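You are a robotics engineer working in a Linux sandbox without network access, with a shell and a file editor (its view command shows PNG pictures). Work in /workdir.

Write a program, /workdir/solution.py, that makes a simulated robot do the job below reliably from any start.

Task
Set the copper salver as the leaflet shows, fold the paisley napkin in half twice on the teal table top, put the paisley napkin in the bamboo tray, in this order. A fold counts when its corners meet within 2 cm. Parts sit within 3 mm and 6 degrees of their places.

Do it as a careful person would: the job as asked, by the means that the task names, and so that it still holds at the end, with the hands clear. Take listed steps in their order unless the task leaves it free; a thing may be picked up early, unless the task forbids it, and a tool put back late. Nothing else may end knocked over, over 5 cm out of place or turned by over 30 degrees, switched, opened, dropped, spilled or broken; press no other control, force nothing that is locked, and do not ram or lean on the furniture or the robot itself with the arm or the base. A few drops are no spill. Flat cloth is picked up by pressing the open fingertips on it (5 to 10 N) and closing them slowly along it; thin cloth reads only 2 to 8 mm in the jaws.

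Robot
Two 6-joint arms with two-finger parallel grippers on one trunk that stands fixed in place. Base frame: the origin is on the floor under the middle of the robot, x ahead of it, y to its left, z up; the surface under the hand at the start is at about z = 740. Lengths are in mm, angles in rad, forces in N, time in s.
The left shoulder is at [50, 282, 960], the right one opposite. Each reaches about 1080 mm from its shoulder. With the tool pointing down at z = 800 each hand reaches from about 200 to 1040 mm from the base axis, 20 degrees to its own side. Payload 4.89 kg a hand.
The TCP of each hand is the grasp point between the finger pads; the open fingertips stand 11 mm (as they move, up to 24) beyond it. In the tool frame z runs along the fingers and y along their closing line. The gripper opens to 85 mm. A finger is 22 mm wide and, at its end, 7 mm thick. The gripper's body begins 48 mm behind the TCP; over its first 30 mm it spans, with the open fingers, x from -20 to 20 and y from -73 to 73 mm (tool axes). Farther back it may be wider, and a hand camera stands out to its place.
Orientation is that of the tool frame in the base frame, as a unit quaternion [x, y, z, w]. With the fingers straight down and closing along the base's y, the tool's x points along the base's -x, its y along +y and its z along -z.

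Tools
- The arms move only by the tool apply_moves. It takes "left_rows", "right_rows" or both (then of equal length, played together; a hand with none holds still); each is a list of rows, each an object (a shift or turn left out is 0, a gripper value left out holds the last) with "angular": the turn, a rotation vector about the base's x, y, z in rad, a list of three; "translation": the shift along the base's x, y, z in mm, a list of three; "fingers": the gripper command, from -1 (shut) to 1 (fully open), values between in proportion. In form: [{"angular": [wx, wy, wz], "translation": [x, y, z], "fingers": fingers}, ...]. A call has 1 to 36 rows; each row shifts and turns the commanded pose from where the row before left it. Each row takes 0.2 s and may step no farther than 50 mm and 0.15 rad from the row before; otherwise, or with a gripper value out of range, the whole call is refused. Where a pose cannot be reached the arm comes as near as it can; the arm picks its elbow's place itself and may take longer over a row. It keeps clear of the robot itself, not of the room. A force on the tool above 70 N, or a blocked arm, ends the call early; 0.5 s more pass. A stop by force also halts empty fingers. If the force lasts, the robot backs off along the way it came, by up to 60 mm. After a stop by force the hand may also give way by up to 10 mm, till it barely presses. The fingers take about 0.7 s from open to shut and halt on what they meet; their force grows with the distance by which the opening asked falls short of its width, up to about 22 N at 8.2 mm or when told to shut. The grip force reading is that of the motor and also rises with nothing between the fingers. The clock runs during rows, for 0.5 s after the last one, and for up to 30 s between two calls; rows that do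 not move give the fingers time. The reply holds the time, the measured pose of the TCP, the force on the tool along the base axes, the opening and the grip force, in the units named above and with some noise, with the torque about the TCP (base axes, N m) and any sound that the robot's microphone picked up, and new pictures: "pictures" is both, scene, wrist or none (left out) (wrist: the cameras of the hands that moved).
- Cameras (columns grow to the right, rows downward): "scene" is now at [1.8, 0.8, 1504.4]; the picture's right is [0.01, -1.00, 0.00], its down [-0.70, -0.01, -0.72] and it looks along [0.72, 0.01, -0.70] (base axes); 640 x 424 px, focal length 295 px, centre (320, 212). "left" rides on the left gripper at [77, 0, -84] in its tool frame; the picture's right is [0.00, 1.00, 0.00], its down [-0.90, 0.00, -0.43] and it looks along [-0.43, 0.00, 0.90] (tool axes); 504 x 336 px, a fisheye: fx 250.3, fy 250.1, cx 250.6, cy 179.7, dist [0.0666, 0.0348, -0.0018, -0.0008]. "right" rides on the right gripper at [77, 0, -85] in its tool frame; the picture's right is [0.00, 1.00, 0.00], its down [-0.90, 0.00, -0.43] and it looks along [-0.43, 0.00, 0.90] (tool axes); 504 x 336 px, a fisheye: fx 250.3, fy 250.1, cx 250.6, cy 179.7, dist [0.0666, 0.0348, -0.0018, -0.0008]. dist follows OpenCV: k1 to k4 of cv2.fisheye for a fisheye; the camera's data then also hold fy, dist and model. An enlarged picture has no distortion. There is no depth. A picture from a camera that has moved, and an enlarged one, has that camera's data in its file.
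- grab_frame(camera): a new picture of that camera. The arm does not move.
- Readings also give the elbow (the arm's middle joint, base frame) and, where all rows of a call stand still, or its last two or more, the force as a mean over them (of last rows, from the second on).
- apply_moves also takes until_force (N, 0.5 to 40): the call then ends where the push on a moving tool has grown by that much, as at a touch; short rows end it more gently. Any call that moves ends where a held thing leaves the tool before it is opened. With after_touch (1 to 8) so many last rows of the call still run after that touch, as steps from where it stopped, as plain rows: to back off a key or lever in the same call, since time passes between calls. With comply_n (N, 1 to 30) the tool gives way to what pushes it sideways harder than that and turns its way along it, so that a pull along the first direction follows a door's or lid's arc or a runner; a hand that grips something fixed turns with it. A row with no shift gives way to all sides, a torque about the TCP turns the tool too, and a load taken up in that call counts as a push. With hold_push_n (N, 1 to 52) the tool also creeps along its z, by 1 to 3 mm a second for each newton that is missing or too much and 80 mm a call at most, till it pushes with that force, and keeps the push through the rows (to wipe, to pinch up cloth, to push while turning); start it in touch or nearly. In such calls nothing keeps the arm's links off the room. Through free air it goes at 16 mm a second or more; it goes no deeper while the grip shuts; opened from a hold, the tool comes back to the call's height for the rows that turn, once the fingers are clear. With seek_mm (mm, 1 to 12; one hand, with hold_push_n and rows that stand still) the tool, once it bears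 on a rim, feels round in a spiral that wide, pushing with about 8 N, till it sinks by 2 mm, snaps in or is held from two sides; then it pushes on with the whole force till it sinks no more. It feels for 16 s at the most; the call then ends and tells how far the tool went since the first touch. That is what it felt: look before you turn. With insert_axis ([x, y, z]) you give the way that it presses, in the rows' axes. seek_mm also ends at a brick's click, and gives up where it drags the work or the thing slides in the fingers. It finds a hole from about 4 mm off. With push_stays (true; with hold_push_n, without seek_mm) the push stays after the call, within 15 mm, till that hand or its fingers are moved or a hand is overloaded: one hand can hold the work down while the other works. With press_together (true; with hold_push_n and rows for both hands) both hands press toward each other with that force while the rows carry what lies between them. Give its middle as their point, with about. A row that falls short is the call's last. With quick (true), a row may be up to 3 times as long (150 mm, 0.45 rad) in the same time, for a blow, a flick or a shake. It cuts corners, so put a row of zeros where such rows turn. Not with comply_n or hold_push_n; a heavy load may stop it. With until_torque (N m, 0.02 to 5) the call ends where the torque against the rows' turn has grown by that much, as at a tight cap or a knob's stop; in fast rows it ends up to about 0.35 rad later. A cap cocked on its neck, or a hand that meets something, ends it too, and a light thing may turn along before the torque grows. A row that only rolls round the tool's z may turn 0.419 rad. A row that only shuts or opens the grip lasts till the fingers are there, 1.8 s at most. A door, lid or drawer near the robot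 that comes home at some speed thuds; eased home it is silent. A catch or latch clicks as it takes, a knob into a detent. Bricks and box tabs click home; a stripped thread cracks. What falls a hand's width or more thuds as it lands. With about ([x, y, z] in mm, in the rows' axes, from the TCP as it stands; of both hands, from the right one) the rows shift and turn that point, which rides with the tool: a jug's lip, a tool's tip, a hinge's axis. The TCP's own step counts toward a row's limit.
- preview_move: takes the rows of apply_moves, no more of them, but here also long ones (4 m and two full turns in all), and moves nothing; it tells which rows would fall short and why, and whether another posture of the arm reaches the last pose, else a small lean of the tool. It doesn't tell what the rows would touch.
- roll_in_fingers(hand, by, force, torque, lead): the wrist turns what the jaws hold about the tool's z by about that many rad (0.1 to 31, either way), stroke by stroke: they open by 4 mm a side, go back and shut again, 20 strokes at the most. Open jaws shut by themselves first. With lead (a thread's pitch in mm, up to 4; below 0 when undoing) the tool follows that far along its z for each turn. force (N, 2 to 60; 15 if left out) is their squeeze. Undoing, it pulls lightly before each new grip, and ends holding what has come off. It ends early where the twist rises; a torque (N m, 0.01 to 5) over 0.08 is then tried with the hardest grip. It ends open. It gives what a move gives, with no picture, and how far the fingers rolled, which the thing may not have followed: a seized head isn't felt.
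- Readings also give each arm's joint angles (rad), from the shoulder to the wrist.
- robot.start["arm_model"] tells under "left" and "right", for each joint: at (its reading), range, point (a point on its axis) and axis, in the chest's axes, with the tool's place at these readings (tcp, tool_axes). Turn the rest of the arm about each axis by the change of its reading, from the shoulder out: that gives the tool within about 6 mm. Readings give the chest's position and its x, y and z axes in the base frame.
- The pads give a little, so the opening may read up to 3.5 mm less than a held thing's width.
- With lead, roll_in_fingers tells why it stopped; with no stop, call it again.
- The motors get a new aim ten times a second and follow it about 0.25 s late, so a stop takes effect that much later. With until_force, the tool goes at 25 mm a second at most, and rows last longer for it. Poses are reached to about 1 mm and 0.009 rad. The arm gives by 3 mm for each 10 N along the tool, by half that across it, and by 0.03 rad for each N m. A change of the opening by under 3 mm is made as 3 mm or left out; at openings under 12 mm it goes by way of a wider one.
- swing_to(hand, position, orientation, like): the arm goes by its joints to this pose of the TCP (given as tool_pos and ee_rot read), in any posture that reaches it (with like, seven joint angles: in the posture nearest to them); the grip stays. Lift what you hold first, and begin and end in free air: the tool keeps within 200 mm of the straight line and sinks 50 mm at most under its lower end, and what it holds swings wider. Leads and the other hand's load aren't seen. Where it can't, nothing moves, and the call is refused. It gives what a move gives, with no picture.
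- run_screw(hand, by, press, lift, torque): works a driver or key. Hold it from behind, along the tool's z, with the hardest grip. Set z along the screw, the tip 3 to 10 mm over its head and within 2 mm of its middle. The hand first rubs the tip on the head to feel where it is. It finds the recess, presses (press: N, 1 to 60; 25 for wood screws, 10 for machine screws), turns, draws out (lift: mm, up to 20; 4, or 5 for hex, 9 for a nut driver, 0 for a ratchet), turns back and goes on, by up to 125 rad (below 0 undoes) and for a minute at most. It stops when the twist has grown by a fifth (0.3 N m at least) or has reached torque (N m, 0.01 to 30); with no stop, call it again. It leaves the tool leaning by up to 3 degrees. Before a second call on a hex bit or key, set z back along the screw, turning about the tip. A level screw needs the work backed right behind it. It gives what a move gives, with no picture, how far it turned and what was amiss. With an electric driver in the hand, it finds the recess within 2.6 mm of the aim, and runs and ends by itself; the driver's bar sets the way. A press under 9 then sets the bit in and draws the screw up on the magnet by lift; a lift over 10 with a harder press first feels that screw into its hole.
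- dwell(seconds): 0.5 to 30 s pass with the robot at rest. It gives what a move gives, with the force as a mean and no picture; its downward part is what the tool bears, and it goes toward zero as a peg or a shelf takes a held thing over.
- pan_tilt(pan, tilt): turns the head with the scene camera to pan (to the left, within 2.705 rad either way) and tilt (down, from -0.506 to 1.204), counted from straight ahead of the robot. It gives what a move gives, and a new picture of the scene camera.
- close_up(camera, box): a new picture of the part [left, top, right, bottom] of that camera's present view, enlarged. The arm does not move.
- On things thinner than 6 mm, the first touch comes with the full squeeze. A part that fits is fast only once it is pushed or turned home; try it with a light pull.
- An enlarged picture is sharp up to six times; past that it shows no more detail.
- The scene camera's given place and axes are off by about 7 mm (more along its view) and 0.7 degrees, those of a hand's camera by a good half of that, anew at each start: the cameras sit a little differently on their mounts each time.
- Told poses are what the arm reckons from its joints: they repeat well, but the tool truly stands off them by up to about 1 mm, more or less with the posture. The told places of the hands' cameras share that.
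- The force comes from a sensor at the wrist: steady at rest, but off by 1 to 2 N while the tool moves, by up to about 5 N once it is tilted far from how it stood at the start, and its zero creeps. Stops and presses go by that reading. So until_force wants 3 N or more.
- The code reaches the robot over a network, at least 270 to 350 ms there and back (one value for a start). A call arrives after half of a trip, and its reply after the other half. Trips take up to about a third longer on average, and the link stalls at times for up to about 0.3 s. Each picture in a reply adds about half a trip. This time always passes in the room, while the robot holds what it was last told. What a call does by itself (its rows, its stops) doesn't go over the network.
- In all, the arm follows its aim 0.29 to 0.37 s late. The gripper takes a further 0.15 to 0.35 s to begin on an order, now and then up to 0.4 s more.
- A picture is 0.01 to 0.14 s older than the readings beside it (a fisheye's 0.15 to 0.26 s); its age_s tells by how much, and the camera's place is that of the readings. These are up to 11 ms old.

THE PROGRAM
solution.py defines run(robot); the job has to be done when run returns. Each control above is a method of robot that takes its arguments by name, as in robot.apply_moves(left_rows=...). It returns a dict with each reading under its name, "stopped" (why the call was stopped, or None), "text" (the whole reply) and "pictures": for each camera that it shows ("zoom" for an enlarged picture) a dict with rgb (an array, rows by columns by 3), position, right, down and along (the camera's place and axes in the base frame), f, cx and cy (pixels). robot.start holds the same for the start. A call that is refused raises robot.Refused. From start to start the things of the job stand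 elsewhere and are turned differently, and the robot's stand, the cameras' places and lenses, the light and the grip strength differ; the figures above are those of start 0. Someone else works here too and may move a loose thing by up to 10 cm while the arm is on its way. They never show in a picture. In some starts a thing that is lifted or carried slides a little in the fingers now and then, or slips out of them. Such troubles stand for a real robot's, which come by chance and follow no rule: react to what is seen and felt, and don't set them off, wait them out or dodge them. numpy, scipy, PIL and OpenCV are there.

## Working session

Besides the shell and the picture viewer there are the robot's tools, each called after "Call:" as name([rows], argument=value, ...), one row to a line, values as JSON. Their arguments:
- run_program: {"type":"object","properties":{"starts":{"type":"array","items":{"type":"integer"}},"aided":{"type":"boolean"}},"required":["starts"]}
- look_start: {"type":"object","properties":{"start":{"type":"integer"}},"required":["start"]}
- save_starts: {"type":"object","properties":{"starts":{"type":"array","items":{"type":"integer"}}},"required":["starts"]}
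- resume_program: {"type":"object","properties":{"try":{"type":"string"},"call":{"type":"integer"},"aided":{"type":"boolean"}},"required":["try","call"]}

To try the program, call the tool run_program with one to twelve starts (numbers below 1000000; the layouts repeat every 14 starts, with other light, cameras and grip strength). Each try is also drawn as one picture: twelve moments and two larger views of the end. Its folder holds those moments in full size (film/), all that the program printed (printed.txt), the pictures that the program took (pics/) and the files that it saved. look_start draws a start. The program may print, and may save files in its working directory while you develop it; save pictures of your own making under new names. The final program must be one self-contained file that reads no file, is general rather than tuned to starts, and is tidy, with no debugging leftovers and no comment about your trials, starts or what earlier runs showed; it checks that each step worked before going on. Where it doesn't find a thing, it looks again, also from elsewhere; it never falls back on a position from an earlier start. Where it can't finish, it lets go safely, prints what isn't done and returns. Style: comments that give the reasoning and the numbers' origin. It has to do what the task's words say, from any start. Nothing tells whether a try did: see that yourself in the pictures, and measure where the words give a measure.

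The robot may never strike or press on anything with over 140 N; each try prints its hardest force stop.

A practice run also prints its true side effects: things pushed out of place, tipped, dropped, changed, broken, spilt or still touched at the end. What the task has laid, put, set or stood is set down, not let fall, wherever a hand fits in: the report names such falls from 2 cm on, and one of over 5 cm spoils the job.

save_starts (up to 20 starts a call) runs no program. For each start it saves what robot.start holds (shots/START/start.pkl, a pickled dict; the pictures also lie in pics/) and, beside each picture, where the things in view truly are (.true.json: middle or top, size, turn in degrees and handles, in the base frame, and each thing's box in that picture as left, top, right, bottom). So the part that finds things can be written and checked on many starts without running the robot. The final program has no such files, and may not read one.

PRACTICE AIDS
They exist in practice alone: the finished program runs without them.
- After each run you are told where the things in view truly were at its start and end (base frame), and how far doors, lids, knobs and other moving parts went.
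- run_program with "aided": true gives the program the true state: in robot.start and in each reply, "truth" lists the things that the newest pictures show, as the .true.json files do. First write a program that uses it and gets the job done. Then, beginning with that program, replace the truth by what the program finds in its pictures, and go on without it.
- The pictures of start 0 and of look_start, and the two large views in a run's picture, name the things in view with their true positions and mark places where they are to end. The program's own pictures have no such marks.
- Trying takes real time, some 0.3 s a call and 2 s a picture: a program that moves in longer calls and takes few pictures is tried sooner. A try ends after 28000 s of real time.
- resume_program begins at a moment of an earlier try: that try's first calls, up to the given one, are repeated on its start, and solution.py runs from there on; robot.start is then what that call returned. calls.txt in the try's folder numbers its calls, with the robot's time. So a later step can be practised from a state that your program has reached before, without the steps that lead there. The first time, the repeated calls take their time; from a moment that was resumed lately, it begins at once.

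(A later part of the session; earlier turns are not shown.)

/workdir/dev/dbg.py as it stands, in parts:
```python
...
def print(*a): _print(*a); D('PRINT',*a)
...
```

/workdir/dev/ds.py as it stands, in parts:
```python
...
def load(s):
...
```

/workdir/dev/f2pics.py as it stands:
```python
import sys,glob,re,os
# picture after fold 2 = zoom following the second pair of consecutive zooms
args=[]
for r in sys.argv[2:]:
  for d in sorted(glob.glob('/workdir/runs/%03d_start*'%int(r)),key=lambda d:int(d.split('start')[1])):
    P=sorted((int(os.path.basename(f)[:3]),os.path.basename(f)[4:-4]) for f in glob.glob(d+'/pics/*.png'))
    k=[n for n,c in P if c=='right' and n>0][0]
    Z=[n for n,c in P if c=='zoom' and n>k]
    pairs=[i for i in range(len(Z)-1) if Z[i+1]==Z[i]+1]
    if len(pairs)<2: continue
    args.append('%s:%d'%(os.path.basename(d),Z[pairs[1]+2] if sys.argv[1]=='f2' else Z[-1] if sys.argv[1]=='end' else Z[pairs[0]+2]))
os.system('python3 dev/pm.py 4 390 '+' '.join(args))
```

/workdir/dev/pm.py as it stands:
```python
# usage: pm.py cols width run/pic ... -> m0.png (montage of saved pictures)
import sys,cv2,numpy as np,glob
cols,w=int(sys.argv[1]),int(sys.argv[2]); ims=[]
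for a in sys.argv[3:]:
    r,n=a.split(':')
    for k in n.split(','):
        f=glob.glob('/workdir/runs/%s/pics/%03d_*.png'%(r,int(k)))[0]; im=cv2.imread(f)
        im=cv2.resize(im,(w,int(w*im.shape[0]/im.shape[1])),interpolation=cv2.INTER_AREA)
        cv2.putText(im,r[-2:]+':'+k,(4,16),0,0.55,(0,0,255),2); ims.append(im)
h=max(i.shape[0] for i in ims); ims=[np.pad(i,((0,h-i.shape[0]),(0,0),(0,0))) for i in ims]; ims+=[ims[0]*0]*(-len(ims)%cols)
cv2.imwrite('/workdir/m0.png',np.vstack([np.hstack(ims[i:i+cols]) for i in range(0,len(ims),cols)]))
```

Call:
run_program(starts=[140,143,144,145,146,147,148,150,151,153,155,156])

```text
start 140: the program ran to its end; ended at 630 s after 284 calls; force stops 0; side effects: none; picture: runs/061_start140/film.png
truly, at the start (base frame, mm): glass holder middle [730.0, 412.0, 760.0], turned 16.0 degrees; guest glass middle [853.0, 381.0, 780.0], turned 100.0 degrees; glass holder middle [740.0, 170.0, 760.0], turned 85.0 degrees; guest glass middle [657.0, 194.0, 780.0], turned -88.0 degrees; sugar pot middle [726.0, 67.0, 760.0], turned 111.0 degrees; sugar pot lid middle [628.0, 111.0, 755.0], turned 106.0 degrees; paisley napkin middle [830.0, -179.0, 740.0], its own corners [[651.0, -4.0, 741.0], [658.0, -347.0, 741.0], [1000.0, -347.0, 741.0], [993.0, -3.0, 741.0]], 100% lying open; teal table top top [963.0, -150.0, 740.0], turned -90.0 degrees; guest basket top [866.0, -507.0, 745.0], turned -89.0 degrees; copper salver middle [878.0, 180.0, 746.0], turned -90.0 degrees
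truly, at the end (base frame, mm): glass holder middle [847.0, 216.0, 764.0], turned -91.0 degrees; guest glass middle [847.0, 226.0, 794.0], turned 89.0 degrees; glass holder middle [846.0, 126.0, 764.0], turned -89.0 degrees; guest glass middle [847.0, 136.0, 794.0], turned -88.0 degrees; sugar pot middle [915.0, 180.0, 764.0], turned 121.0 degrees; sugar pot lid middle [916.0, 181.0, 792.0], turned 115.0 degrees; paisley napkin middle [870.0, -506.0, 749.0], its own corners [[955.0, -591.0, 748.0], [948.0, -585.0, 747.0], [952.0, -587.0, 746.0], [950.0, -582.0, 749.0]], 27% lying open; teal table top top [963.0, -150.0, 740.0], turned -90.0 degrees; guest basket top [866.0, -507.0, 745.0], turned -89.0 degrees
Done: the salver is set and the napkin lies folded twice in the tray.

start 143: the program ran to its end; ended at 643 s after 290 calls; force stops 0; side effects: none; picture: runs/061_start143/film.png
truly, at the start (base frame, mm): glass holder middle [829.0, 556.0, 760.0], turned -104.0 degrees; guest glass middle [721.0, 548.0, 780.0], turned -74.0 degrees; glass holder middle [794.0, 395.0, 760.0], turned 116.0 degrees; guest glass middle [685.0, 387.0, 780.0], turned -90.0 degrees; sugar pot middle [790.0, 289.0, 760.0], turned -95.0 degrees; sugar pot lid middle [687.0, 315.0, 755.0], turned -89.0 degrees; paisley napkin middle [902.0, 22.0, 740.0], its own corners [[716.0, 190.0, 741.0], [738.0, -153.0, 741.0], [1079.0, -139.0, 741.0], [1057.0, 204.0, 741.0]], 100% lying open; teal table top top [1013.0, 50.0, 740.0], turned -90.0 degrees; guest basket top [794.0, -310.0, 745.0], turned -93.0 degrees; copper salver middle [928.0, 380.0, 746.0], turned -90.0 degrees; bamboo tray middle [794.0, -310.0, 754.0], turned -93.0 degrees
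truly, at the end (base frame, mm): glass holder middle [896.0, 415.0, 764.0], turned -90.0 degrees; guest glass middle [896.0, 425.0, 794.0], turned -89.0 degrees; glass holder middle [897.0, 325.0, 764.0], turned -90.0 degrees; guest glass middle [898.0, 334.0, 794.0], turned -95.0 degrees; sugar pot middle [964.0, 379.0, 764.0], turned -90.0 degrees; sugar pot lid middle [965.0, 380.0, 792.0], turned -85.0 degrees; paisley napkin middle [793.0, -309.0, 749.0], its own corners [[874.0, -398.0, 748.0], [870.0, -391.0, 747.0], [874.0, -392.0, 746.0], [868.0, -388.0, 749.0]], 27% lying open; teal table top top [1013.0, 50.0, 740.0], turned -90.0 degrees; guest basket top [794.0, -310.0, 745.0], turned -93.0 degrees
Done: the salver is set and the napkin lies folded twice in the tray.

start 144: the program ran to its end; ended at 624 s after 290 calls; force stops 0; side effects: none; picture: runs/061_start144/film.png
truly, at the start (base frame, mm): glass holder middle [809.0, 417.0, 760.0], turned -174.0 degrees; guest glass middle [634.0, 338.0, 780.0], turned -35.0 degrees; glass holder middle [749.0, 235.0, 760.0], turned 101.0 degrees; guest glass middle [668.0, 218.0, 780.0], turned -112.0 degrees; sugar pot middle [744.0, 107.0, 760.0], turned 123.0 degrees; sugar pot lid middle [642.0, 70.0, 755.0], turned -75.0 degrees; paisley napkin middle [855.0, -157.0, 740.0], its own corners [[676.0, 18.0, 741.0], [684.0, -325.0, 741.0], [1025.0, -325.0, 741.0], [1018.0, 19.0, 741.0]], 100% lying open; teal table top top [963.0, -150.0, 740.0], turned -90.0 degrees; guest basket top [893.0, -513.0, 745.0], turned -103.0 degrees; bamboo tray middle [893.0, -513.0, 754.0], turned -103.0 degrees
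truly, at the end (base frame, mm): glass holder middle [847.0, 215.0, 764.0], turned -91.0 degrees; guest glass middle [847.0, 225.0, 794.0], turned -45.0 degrees; glass holder middle [846.0, 125.0, 764.0], turned -91.0 degrees; guest glass middle [847.0, 135.0, 794.0], turned -117.0 degrees; sugar pot middle [912.0, 179.0, 764.0], turned 128.0 degrees; sugar pot lid middle [913.0, 179.0, 792.0], turned -60.0 degrees; paisley napkin middle [899.0, -512.0, 749.0], its own corners [[964.0, -613.0, 748.0], [958.0, -608.0, 747.0], [962.0, -610.0, 746.0], [962.0, -602.0, 749.0]], 27% lying open; teal table top top [963.0, -150.0, 740.0], turned -90.0 degrees; guest basket top [893.0, -513.0, 745.0], turned -103.0 degrees
Done: the salver is set and the napkin lies folded twice in the tray.

start 145: the program ran to its end; ended at 741 s after 337 calls; force stops 0; side effects: none; picture: runs/061_start145/film.png
truly, at the start (base frame, mm): glass holder middle [881.0, 468.0, 760.0], turned 50.0 degrees; guest glass middle [641.0, 350.0, 780.0], turned -92.0 degrees; glass holder middle [733.0, 305.0, 760.0], turned 88.0 degrees; guest glass middle [659.0, 516.0, 780.0], turned 135.0 degrees; sugar pot middle [742.0, 187.0, 760.0], turned -117.0 degrees; sugar pot lid middle [635.0, 200.0, 755.0], turned -88.0 degrees; paisley napkin middle [858.0, -87.0, 740.0], its own corners [[676.0, 85.0, 741.0], [690.0, -259.0, 741.0], [1031.0, -251.0, 741.0], [1017.0, 92.0, 741.0]], 100% lying open; teal table top top [963.0, -50.0, 740.0], turned -90.0 degrees; guest basket top [783.0, -419.0, 745.0], turned -91.0 degrees; copper salver middle [878.0, 280.0, 746.0], turned -90.0 degrees
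truly, at the end (base frame, mm): glass holder middle [847.0, 315.0, 764.0], turned -90.0 degrees; guest glass middle [848.0, 236.0, 794.0], turned -103.0 degrees; glass holder middle [847.0, 226.0, 764.0], turned -91.0 degrees; guest glass middle [847.0, 326.0, 794.0], turned 115.0 degrees; sugar pot middle [914.0, 280.0, 764.0], turned -113.0 degrees; sugar pot lid middle [915.0, 280.0, 792.0], turned -79.0 degrees; paisley napkin middle [788.0, -420.0, 749.0], its own corners [[872.0, -506.0, 747.0], [866.0, -498.0, 747.0], [871.0, -499.0, 746.0], [869.0, -495.0, 749.0]], 27% lying open; teal table top top [963.0, -50.0, 740.0], turned -90.0 degrees; guest basket top [783.0, -419.0, 745.0], turned -91.0 degrees; bamboo tray middle [783.0, -419.0, 754.0], turned -91.0 degrees
Again: the lid is no longer where it was seen
Again: the glass holder does not sit as it should
Done: the salver is set and the napkin lies folded twice in the tray.

start 146: the program ran to its end; ended at 609 s after 284 calls; force stops 0; side effects: none; picture: runs/061_start146/film.png
truly, at the start (base frame, mm): glass holder middle [686.0, 448.0, 760.0], turned 107.0 degrees; guest glass middle [783.0, 547.0, 780.0], turned 114.0 degrees; glass holder middle [751.0, 348.0, 760.0], turned 87.0 degrees; guest glass middle [631.0, 284.0, 780.0], turned -144.0 degrees; sugar pot middle [748.0, 164.0, 760.0], turned -95.0 degrees; sugar pot lid middle [658.0, 193.0, 755.0], turned -97.0 degrees; paisley napkin middle [788.0, -70.0, 740.0], its own corners [[606.0, 102.0, 741.0], [620.0, -241.0, 741.0], [961.0, -235.0, 741.0], [947.0, 109.0, 741.0]], 100% lying open; teal table top top [963.0, -50.0, 740.0], turned -90.0 degrees; guest basket top [875.0, -435.0, 745.0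], turned -82.0 degrees; bamboo tray middle [875.0, -435.0, 754.0], turned -82.0 degrees; copper salver middle [878.0, 280.0, 746.0], turned -90.0 degrees
truly, at the end (base frame, mm): glass holder middle [847.0, 315.0, 764.0], turned -91.0 degrees; guest glass middle [847.0, 325.0, 794.0], turned 93.0 degrees; glass holder middle [848.0, 226.0, 764.0], turned -90.0 degrees; guest glass middle [848.0, 235.0, 794.0], turned -149.0 degrees; sugar pot middle [914.0, 279.0, 764.0], turned -85.0 degrees; sugar pot lid middle [915.0, 279.0, 792.0], turned -87.0 degrees; paisley napkin middle [881.0, -431.0, 749.0], its own corners [[975.0, -504.0, 748.0], [972.0, -498.0, 747.0], [974.0, -498.0, 746.0], [967.0, -495.0, 749.0]], 27% lying open; teal table top top [963.0, -50.0, 740.0], turned -90.0 degrees; guest basket top [875.0, -435.0, 745.0], turned -82.0 degrees
Done: the salver is set and the napkin lies folded twice in the tray.

start 147: the program ran to its end; ended at 620 s after 284 calls; force stops 0; side effects: none; picture: runs/061_start147/film.png
truly, at the start (base frame, mm): glass holder middle [840.0, 344.0, 760.0], turned 57.0 degrees; guest glass middle [735.0, 287.0, 780.0], turned 101.0 degrees; glass holder middle [782.0, 180.0, 760.0], turned 93.0 degrees; guest glass middle [703.0, 195.0, 780.0], turned 4.0 degrees; sugar pot middle [795.0, 90.0, 760.0], turned -89.0 degrees; sugar pot lid middle [706.0, 84.0, 755.0], turned 101.0 degrees; paisley napkin middle [853.0, -172.0, 740.0], its own corners [[674.0, 3.0, 741.0], [682.0, -341.0, 741.0], [1023.0, -339.0, 741.0], [1015.0, 4.0, 741.0]], 100% lying open; teal table top top [1013.0, -150.0, 740.0], turned -90.0 degrees; guest basket top [883.0, -508.0, 745.0], turned -93.0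 degrees; copper salver middle [928.0, 180.0, 746.0], turned -90.0 degrees
truly, at the end (base frame, mm): glass holder middle [897.0, 216.0, 764.0], turned -91.0 degrees; guest glass middle [897.0, 225.0, 794.0], turned 96.0 degrees; glass holder middle [896.0, 126.0, 764.0], turned -91.0 degrees; guest glass middle [897.0, 136.0, 794.0], turned 4.0 degrees; sugar pot middle [964.0, 180.0, 764.0], turned -79.0 degrees; sugar pot lid middle [965.0, 180.0, 792.0], turned 110.0 degrees; paisley napkin middle [887.0, -510.0, 748.0], its own corners [[966.0, -601.0, 749.0], [964.0, -595.0, 747.0], [959.0, -597.0, 746.0], [957.0, -590.0, 749.0]], 27% lying open; teal table top top [1013.0, -150.0, 740.0], turned -90.0 degrees; guest basket top [883.0, -508.0, 745.0], turned -93.0 degrees
Done: the salver is set and the napkin lies folded twice in the tray.

start 148: the program ran to its end; ended at 619 s after 288 calls; force stops 0; side effects: none; picture: runs/061_start148/film.png
truly, at the start (base frame, mm): glass holder middle [850.0, 386.0, 760.0], turned 134.0 degrees; guest glass middle [683.0, 355.0, 780.0], turned -88.0 degrees; glass holder middle [695.0, 191.0, 760.0], turned 89.0 degrees; guest glass middle [713.0, 88.0, 780.0], turned -1.0 degrees; sugar pot middle [605.0, 250.0, 760.0], turned -120.0 degrees; sugar pot lid middle [637.0, 105.0, 755.0], turned -88.0 degrees; paisley napkin middle [840.0, -158.0, 740.0], its own corners [[664.0, 20.0, 741.0], [666.0, -324.0, 741.0], [1007.0, -328.0, 741.0], [1005.0, 15.0, 741.0]], 100% lying open; teal table top top [963.0, -150.0, 740.0], turned -90.0 degrees; guest basket top [871.0, -462.0, 745.0], turned -90.0 degrees; bamboo tray middle [871.0, -462.0, 754.0], turned -90.0 degrees
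truly, at the end (base frame, mm): glass holder middle [847.0, 215.0, 764.0], turned -91.0 degrees; guest glass middle [848.0, 225.0, 794.0], turned -98.0 degrees; glass holder middle [846.0, 125.0, 764.0], turned -91.0 degrees; guest glass middle [847.0, 135.0, 794.0], turned 3.0 degrees; sugar pot middle [915.0, 179.0, 764.0], turned -124.0 degrees; sugar pot lid middle [915.0, 179.0, 792.0], turned -78.0 degrees; paisley napkin middle [876.0, -464.0, 749.0], its own corners [[955.0, -556.0, 748.0], [957.0, -545.0, 747.0], [953.0, -547.0, 746.0], [944.0, -546.0, 750.0]], 27% lying open; teal table top top [963.0, -150.0, 740.0], turned -90.0 degrees; guest basket top [871.0, -462.0, 745.0], turned -90.0 degrees
Done: the salver is set and the napkin lies folded twice in the tray.

start 150: the program ran to its end; ended at 624 s after 290 calls; force stops 0; side effects: none; picture: runs/061_start150/film.png
truly, at the start (base frame, mm): glass holder middle [786.0, 558.0, 760.0], turned -169.0 degrees; guest glass middle [700.0, 456.0, 780.0], turned 104.0 degrees; glass holder middle [771.0, 351.0, 760.0], turned 91.0 degrees; guest glass middle [687.0, 372.0, 780.0], turned -85.0 degrees; sugar pot middle [767.0, 257.0, 760.0], turned 94.0 degrees; sugar pot lid middle [681.0, 287.0, 755.0], turned -115.0 degrees; paisley napkin middle [880.0, 20.0, 740.0], its own corners [[705.0, 199.0, 741.0], [705.0, -144.0, 741.0], [1046.0, -151.0, 741.0], [1046.0, 192.0, 741.0]], 100% lying open; teal table top top [1013.0, 50.0, 740.0], turned -90.0 degrees; guest basket top [913.0, -329.0, 745.0], turned -79.0 degrees; copper salver middle [928.0, 380.0, 746.0], turned -90.0 degrees
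truly, at the end (base frame, mm): glass holder middle [896.0, 414.0, 764.0], turned -91.0 degrees; guest glass middle [897.0, 425.0, 794.0], turned 101.0 degrees; glass holder middle [897.0, 325.0, 764.0], turned -90.0 degrees; guest glass middle [897.0, 335.0, 794.0], turned -91.0 degrees; sugar pot middle [965.0, 380.0, 764.0], turned 99.0 degrees; sugar pot lid middle [966.0, 380.0, 792.0], turned -107.0 degrees; paisley napkin middle [913.0, -328.0, 749.0], its own corners [[1011.0, -395.0, 748.0], [1002.0, -390.0, 747.0], [1010.0, -391.0, 746.0], [1007.0, -389.0, 749.0]], 27% lying open; teal table top top [1013.0, 50.0, 740.0], turned -90.0 degrees; guest basket top [913.0, -329.0, 745.0], turned -79.0 degrees
Done: the salver is set and the napkin lies folded twice in the tray.

start 151: the program ran to its end; ended at 638 s after 284 calls; force stops 0; side effects: none; picture: runs/061_start151/film.png
truly, at the start (base frame, mm): glass holder middle [687.0, 423.0, 760.0], turned 91.0 degrees; guest glass middle [826.0, 379.0, 780.0], turned 127.0 degrees; glass holder middle [670.0, 179.0, 760.0], turned 77.0 degrees; guest glass middle [721.0, 315.0, 780.0], turned -89.0 degrees; sugar pot middle [735.0, 83.0, 760.0], turned -92.0 degrees; sugar pot lid middle [648.0, 69.0, 755.0], turned -90.0 degrees; paisley napkin middle [819.0, -131.0, 740.0], its own corners [[630.0, 33.0, 741.0], [658.0, -309.0, 741.0], [999.0, -288.0, 741.0], [971.0, 54.0, 741.0]], 100% lying open; teal table top top [963.0, -150.0, 740.0], turned -90.0 degrees; guest basket top [791.0, -551.0, 745.0], turned -100.0 degrees; copper salver middle [878.0, 180.0, 746.0], turned -90.0 degrees; bamboo tray middle [791.0, -551.0, 754.0], turned -100.0 degrees
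truly, at the end (base frame, mm): glass holder middle [847.0, 217.0, 764.0], turned -90.0 degrees; guest glass middle [847.0, 226.0, 794.0], turned 112.0 degrees; glass holder middle [847.0, 126.0, 764.0], turned -91.0 degrees; guest glass middle [847.0, 136.0, 794.0], turned -107.0 degrees; sugar pot middle [914.0, 180.0, 764.0], turned -81.0 degrees; sugar pot lid middle [915.0, 180.0, 792.0], turned -76.0 degrees; paisley napkin middle [796.0, -553.0, 749.0], its own corners [[861.0, -651.0, 748.0], [866.0, -645.0, 747.0], [864.0, -647.0, 746.0], [855.0, -638.0, 749.0]], 27% lying open; teal table top top [963.0, -150.0, 740.0], turned -90.0 degrees; guest basket top [791.0, -551.0, 745.0], turned -100.0 degrees; bamboo tray middle [791.0, -551.0, 754.0], turned -100.0 degrees
Done: the salver is set and the napkin lies folded twice in the tray.

start 153: the program ran to its end; ended at 945 s after 405 calls; force stops 0; side effects: none; picture: runs/061_start153/film.png
truly, at the start (base frame, mm): glass holder middle [893.0, 524.0, 760.0], turned 155.0 degrees; guest glass middle [688.0, 351.0, 780.0], turned -88.0 degrees; glass holder middle [792.0, 409.0, 760.0], turned 171.0 degrees; guest glass middle [730.0, 264.0, 780.0], turned 105.0 degrees; sugar pot middle [788.0, 170.0, 760.0], turned -106.0 degrees; sugar pot lid middle [697.0, 166.0, 755.0], turned -118.0 degrees; paisley napkin middle [889.0, -87.0, 740.0], its own corners [[711.0, 89.0, 741.0], [717.0, -254.0, 741.0], [1058.0, -255.0, 741.0], [1052.0, 88.0, 741.0]], 100% lying open; teal table top top [1013.0, -50.0, 740.0], turned -90.0 degrees; guest basket top [930.0, -466.0, 745.0], turned -95.0 degrees
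truly, at the end (base frame, mm): glass holder middle [897.0, 315.0, 764.0], turned -91.0 degrees; guest glass middle [898.0, 235.0, 794.0], turned -97.0 degrees; glass holder middle [898.0, 226.0, 764.0], turned -90.0 degrees; guest glass middle [897.0, 325.0, 794.0], turned -179.0 degrees; sugar pot middle [964.0, 280.0, 764.0], turned -96.0 degrees; sugar pot lid middle [965.0, 280.0, 792.0], turned -107.0 degrees; paisley napkin middle [932.0, -464.0, 749.0], its own corners [[1009.0, -555.0, 747.0], [1007.0, -549.0, 747.0], [1011.0, -551.0, 746.0], [1004.0, -545.0, 749.0]], 28% lying open; teal table top top [1013.0, -50.0, 740.0], turned -90.0 degrees; guest basket top [930.0, -466.0, 745.0], turned -95.0 degrees
Again: the glass slipped out of the fingers
Done: the salver is set and the napkin lies folded twice in the tray.

start 155: the program ran to its end; ended at 631 s after 285 calls; force stops 0; side effects: none; picture: runs/061_start155/film.png
truly, at the start (base frame, mm): glass holder middle [898.0, 386.0, 760.0], turned 142.0 degrees; guest glass middle [674.0, 375.0, 780.0], turned -159.0 degrees; glass holder middle [738.0, 134.0, 760.0], turned 89.0 degrees; guest glass middle [645.0, 181.0, 780.0], turned 70.0 degrees; sugar pot middle [747.0, 46.0, 760.0], turned -88.0 degrees; sugar pot lid middle [646.0, 69.0, 755.0], turned -104.0 degrees; paisley napkin middle [814.0, -178.0, 740.0], its own corners [[626.0, -13.0, 741.0], [652.0, -355.0, 741.0], [993.0, -336.0, 741.0], [966.0, 5.0, 741.0]], 100% lying open; teal table top top [963.0, -150.0, 740.0], turned -90.0 degrees; guest basket top [765.0, -528.0, 745.0], turned -79.0 degrees; copper salver middle [878.0, 180.0, 746.0], turned -90.0 degrees; bamboo tray middle [765.0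, -528.0, 754.0], turned -79.0 degrees
truly, at the end (base frame, mm): glass holder middle [847.0, 216.0, 764.0], turned -92.0 degrees; guest glass middle [848.0, 226.0, 794.0], turned -174.0 degrees; glass holder middle [848.0, 125.0, 764.0], turned -89.0 degrees; guest glass middle [848.0, 136.0, 794.0], turned 69.0 degrees; sugar pot middle [915.0, 180.0, 764.0], turned -73.0 degrees; sugar pot lid middle [915.0, 181.0, 792.0], turned -89.0 degrees; paisley napkin middle [768.0, -528.0, 749.0], its own corners [[857.0, -611.0, 748.0], [848.0, -605.0, 747.0], [854.0, -606.0, 746.0], [853.0, -598.0, 749.0]], 27% lying open; teal table top top [963.0, -150.0, 740.0], turned -90.0 degrees; guest basket top [765.0, -528.0, 745.0], turned -79.0 degrees; bamboo tray middle [765.0, -528.0, 754.0], turned -79.0 degrees
Done: the salver is set and the napkin lies folded twice in the tray.

start 156: the program ran to its end; ended at 709 s after 320 calls; force stops 0; side effects: none; picture: runs/061_start156/film.png
truly, at the start (base frame, mm): glass holder middle [760.0, 402.0, 760.0], turned 39.0 degrees; guest glass middle [638.0, 257.0, 780.0], turned 109.0 degrees; glass holder middle [730.0, 264.0, 760.0], turned 115.0 degrees; guest glass middle [718.0, 495.0, 780.0], turned 66.0 degrees; sugar pot middle [729.0, 101.0, 760.0], turned -82.0 degrees; sugar pot lid middle [637.0, 122.0, 755.0], turned -25.0 degrees; paisley napkin middle [826.0, -108.0, 740.0], its own corners [[644.0, 64.0, 741.0], [658.0, -280.0, 741.0], [999.0, -272.0, 741.0], [985.0, 71.0, 741.0]], 100% lying open; teal table top top [963.0, -100.0, 740.0], turned -90.0 degrees; guest basket top [911.0, -446.0, 745.0], turned -105.0 degrees; copper salver middle [878.0, 230.0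, 746.0], turned -90.0 degrees; bamboo tray middle [911.0, -446.0, 754.0], turned -105.0 degrees
truly, at the end (base frame, mm): glass holder middle [847.0, 266.0, 764.0], turned -92.0 degrees; guest glass middle [848.0, 184.0, 794.0], turned 105.0 degrees; glass holder middle [847.0, 175.0, 764.0], turned -91.0 degrees; guest glass middle [847.0, 276.0, 794.0], turned 46.0 degrees; sugar pot middle [915.0, 230.0, 764.0], turned -73.0 degrees; sugar pot lid middle [916.0, 231.0, 792.0], turned -16.0 degrees; paisley napkin middle [917.0, -447.0, 749.0], its own corners [[978.0, -551.0, 748.0], [973.0, -545.0, 747.0], [976.0, -547.0, 746.0], [974.0, -540.0, 750.0]], 27% lying open; teal table top top [963.0, -100.0, 740.0], turned -90.0 degrees; guest basket top [911.0, -446.0, 745.0], turned -105.0 degrees
Again: the glass holder slipped out of the fingers
Done: the salver is set and the napkin lies folded twice in the tray.
```

```bash
cd /workdir && python3 dev/f2pics.py end 61 && cp m0.png m1.png
```

```text
(no output)
```

View /workdir/runs/061_start153/film.png

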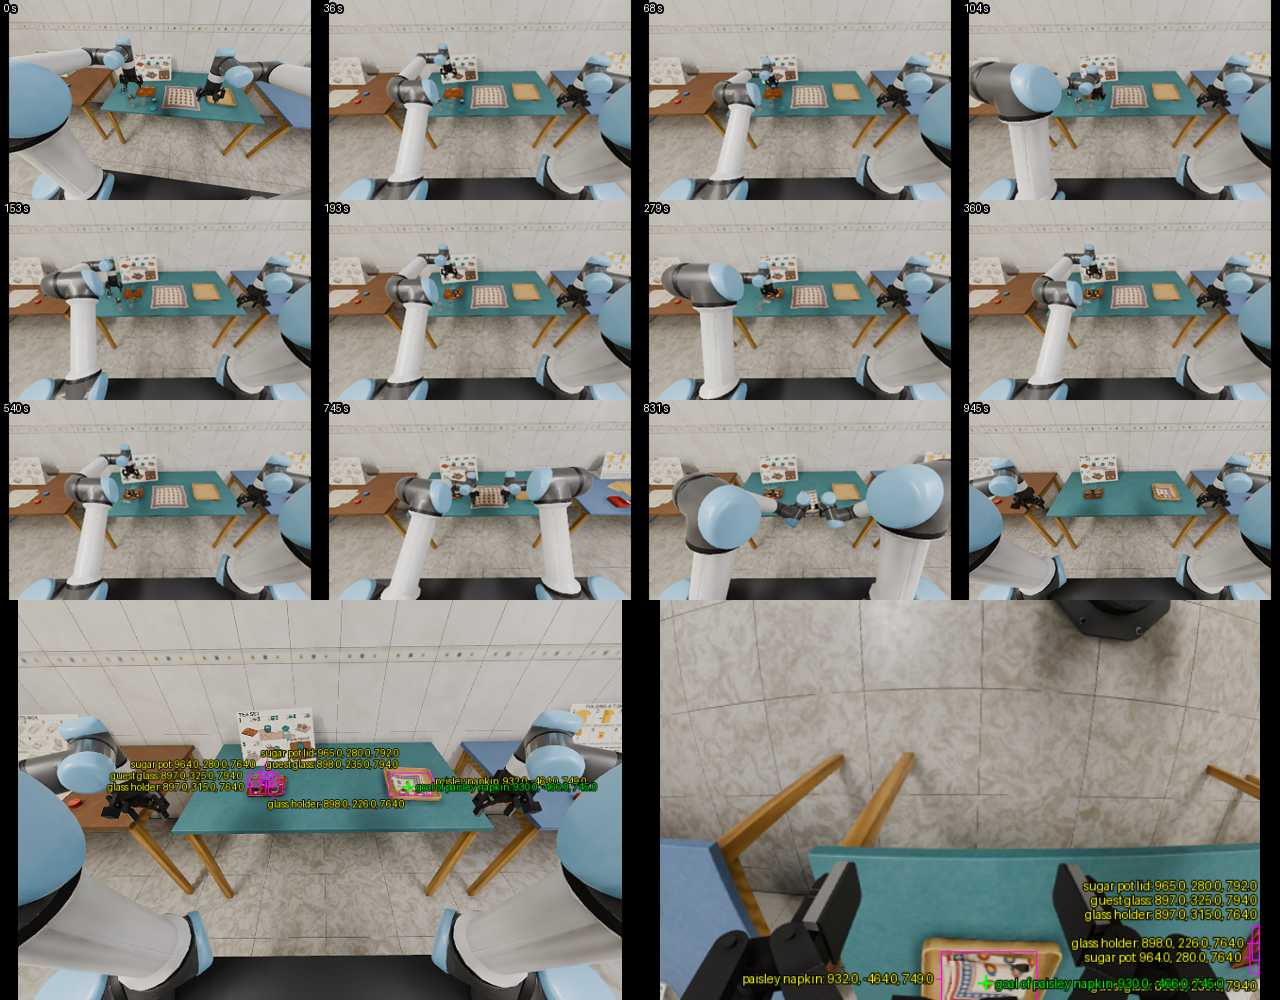

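View /workdir/m1.png

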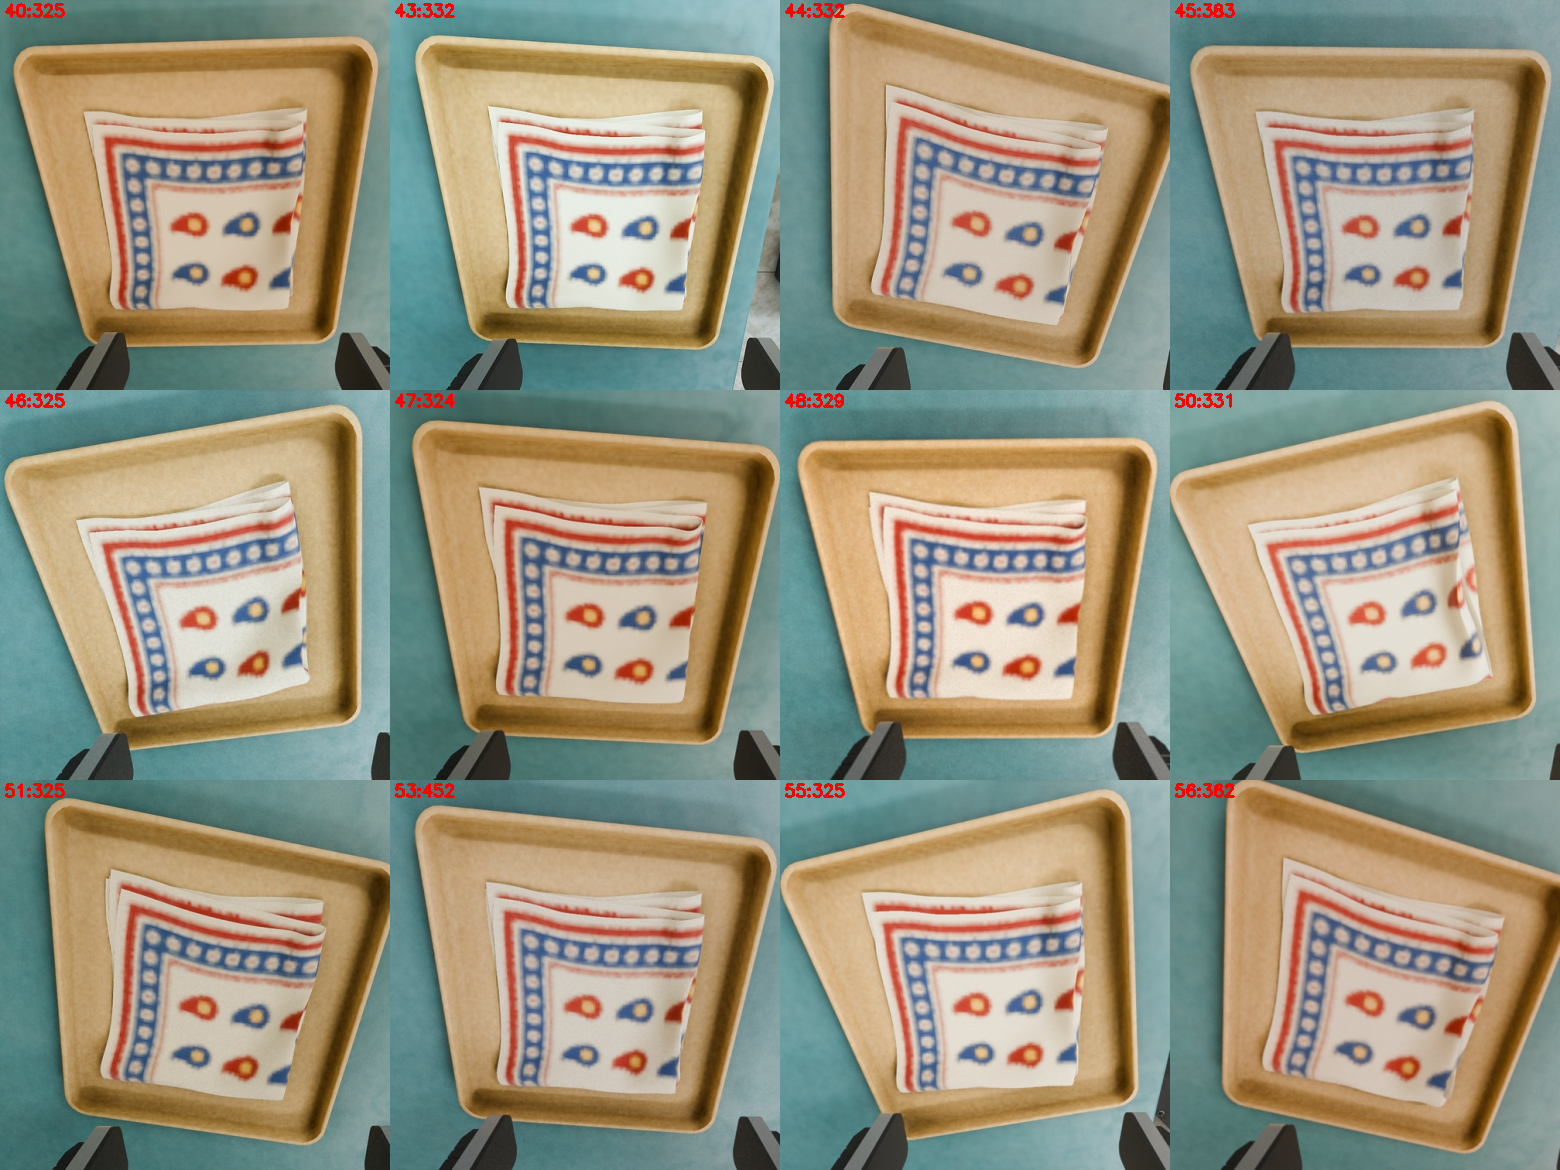

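```bash
cd /workdir && python3 - <<'E'
import glob,json,os
d='runs/061_start153'
P=sorted(glob.glob(d+'/pics/*.png'))
out=[]
for f in P:
    n=int(os.path.basename(f)[:3])
    if 170<n<390:
        j=json.load(open(f[:-3]+'json')); out.append('%d%s%d'%(n,os.path.basename(f)[4],j['position'][2]))
print(' '.join(out))
E
```

```text
171l1071 174z964 176z940 179z897 187l1006 189l1070 191l1071 193l1070 196z995 198z995 200z995 203l1070 205l1070 207l1070 209l1070 211z996 214z995 216z995 219z1004 221z1005 223z1004 226z1005 228z1004 230z1004 233z965 235z966 237z965 239z966 241z965 243z965 246l1006 247z1006 249l1005 250z1005 252l1005 253z1005 255z965 257z943 260z898 265l976 266z976 273l1004 274z1004 276l1006 279l1070 281l1070 283l1070 285l1070 287l1070 289l1070 291l1070 293z1005 295z1004 298z1005 301z965 303z965 305z966 307z966 309z965 311z966 313z965 316z965 318z966 329l1005 331l1070 333l1071 335l1070 337z964 339z941 342z896 347l975 348z975 355l1005 356z1005 358s1506 360r994 362r974 364r974 366r975 368r1084 370r924 372r955 374r963 376r1000 378r1090 380z1197 387z1201
```

```bash
cd /workdir && python3 dev/pm.py 4 390 061_start153:179,187,219,246,273,293,329,355; cp m0.png m2.png; python3 - <<'E'
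import glob,json,os
for d in ('runs/061_start156','runs/061_start145'):
  P=sorted(glob.glob(d+'/pics/*.png'))
  out=[]
  for f in P:
    n=int(os.path.basename(f)[:3])
    if 85<n<220:
        j=json.load(open(f[:-3]+'json')); out.append('%d%s%d'%(n,os.path.basename(f)[4],j['position'][2]))
  print(' '.join(out))
E
```

```text
92l1005 93z1005 95l1004 97l1071 100l1070 102l1071 105z965 107z965 109z900 113z859 120l1006 122l1071 125l1071 127l1070 130z966 132z965 134z965 137z965 139z966 141z966 144l1006 145z1006 147z965 149z964 151z900 155z860 159l901 161z901 169l1005 170z1005 172l1005 174l1070 176l1071 178l1070 181z965 183z965 185z900 188z859 193l901 194z901 202l1005 203z1005 205l1005 207l1071 210l1070 212l1070 214z965 216z940 219z896
86l1072 89z965 92z966 94z965 97l1006 98z1006 100z963 103z891 106z866 111l928 112z928 121l1006 122z1006 124l1005 127l1070 129l1070 131l1070 133z965 136z965 138z900 142z860 147l901 148z901 156l1006 157z1006 159l1006 161l1069 164l1070 166l1071 168z965 170z964 173z901 176z860 181l901 182z901 190l1006 191z1006 193z965 195z965 197z966 200z965 202z964 204z905 207z864 212l902 213z902
```

View /workdir/m2.png

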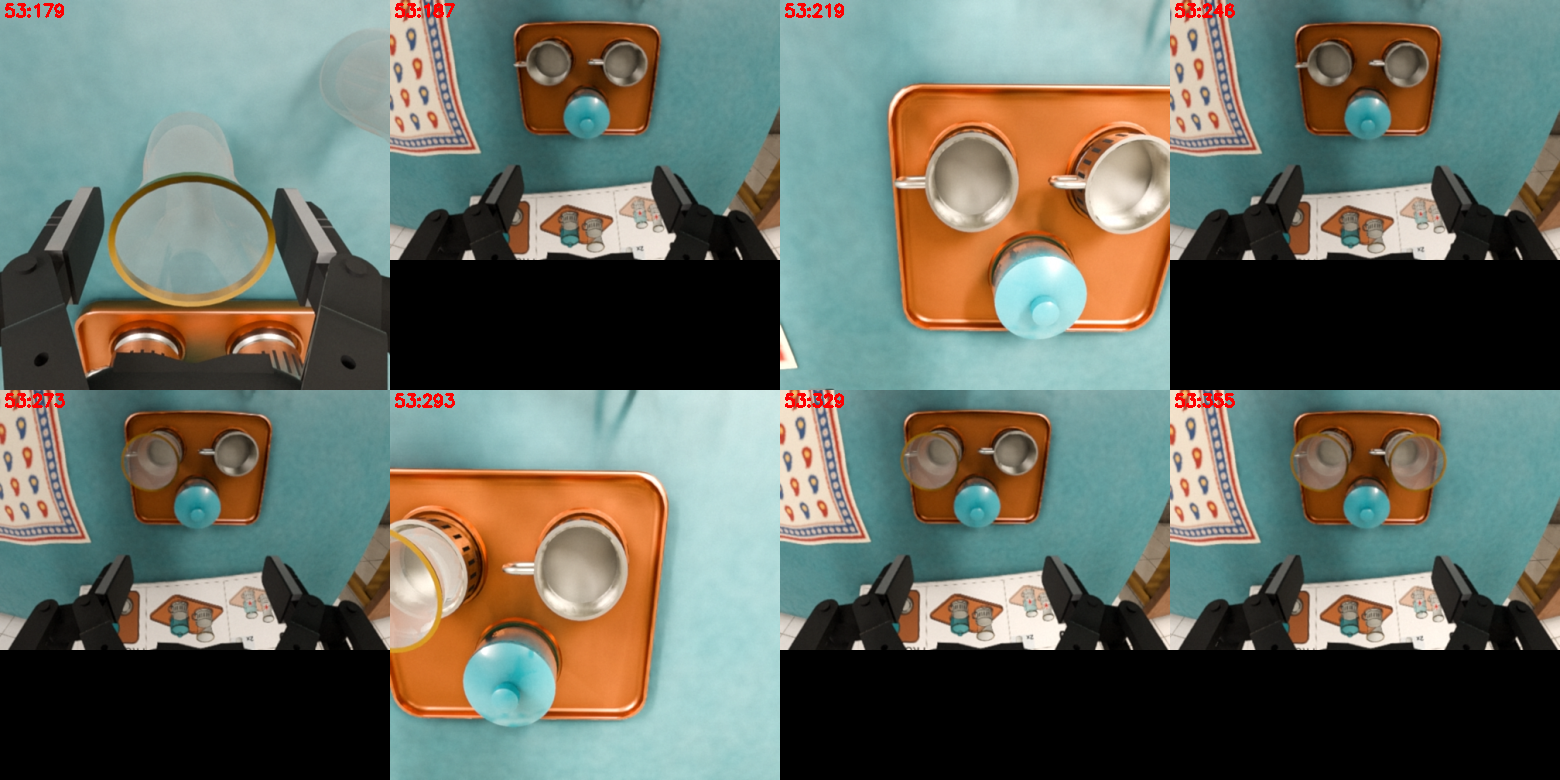

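```bash
cd /workdir && python3 dev/pm.py 3 500 061_start153:191,233,311 061_start156:125,130,151; cp m0.png m2.png; md5sum solution.py
```

```text
bd9bf018b8e37c93ed8807048d55fe47  solution.py
```

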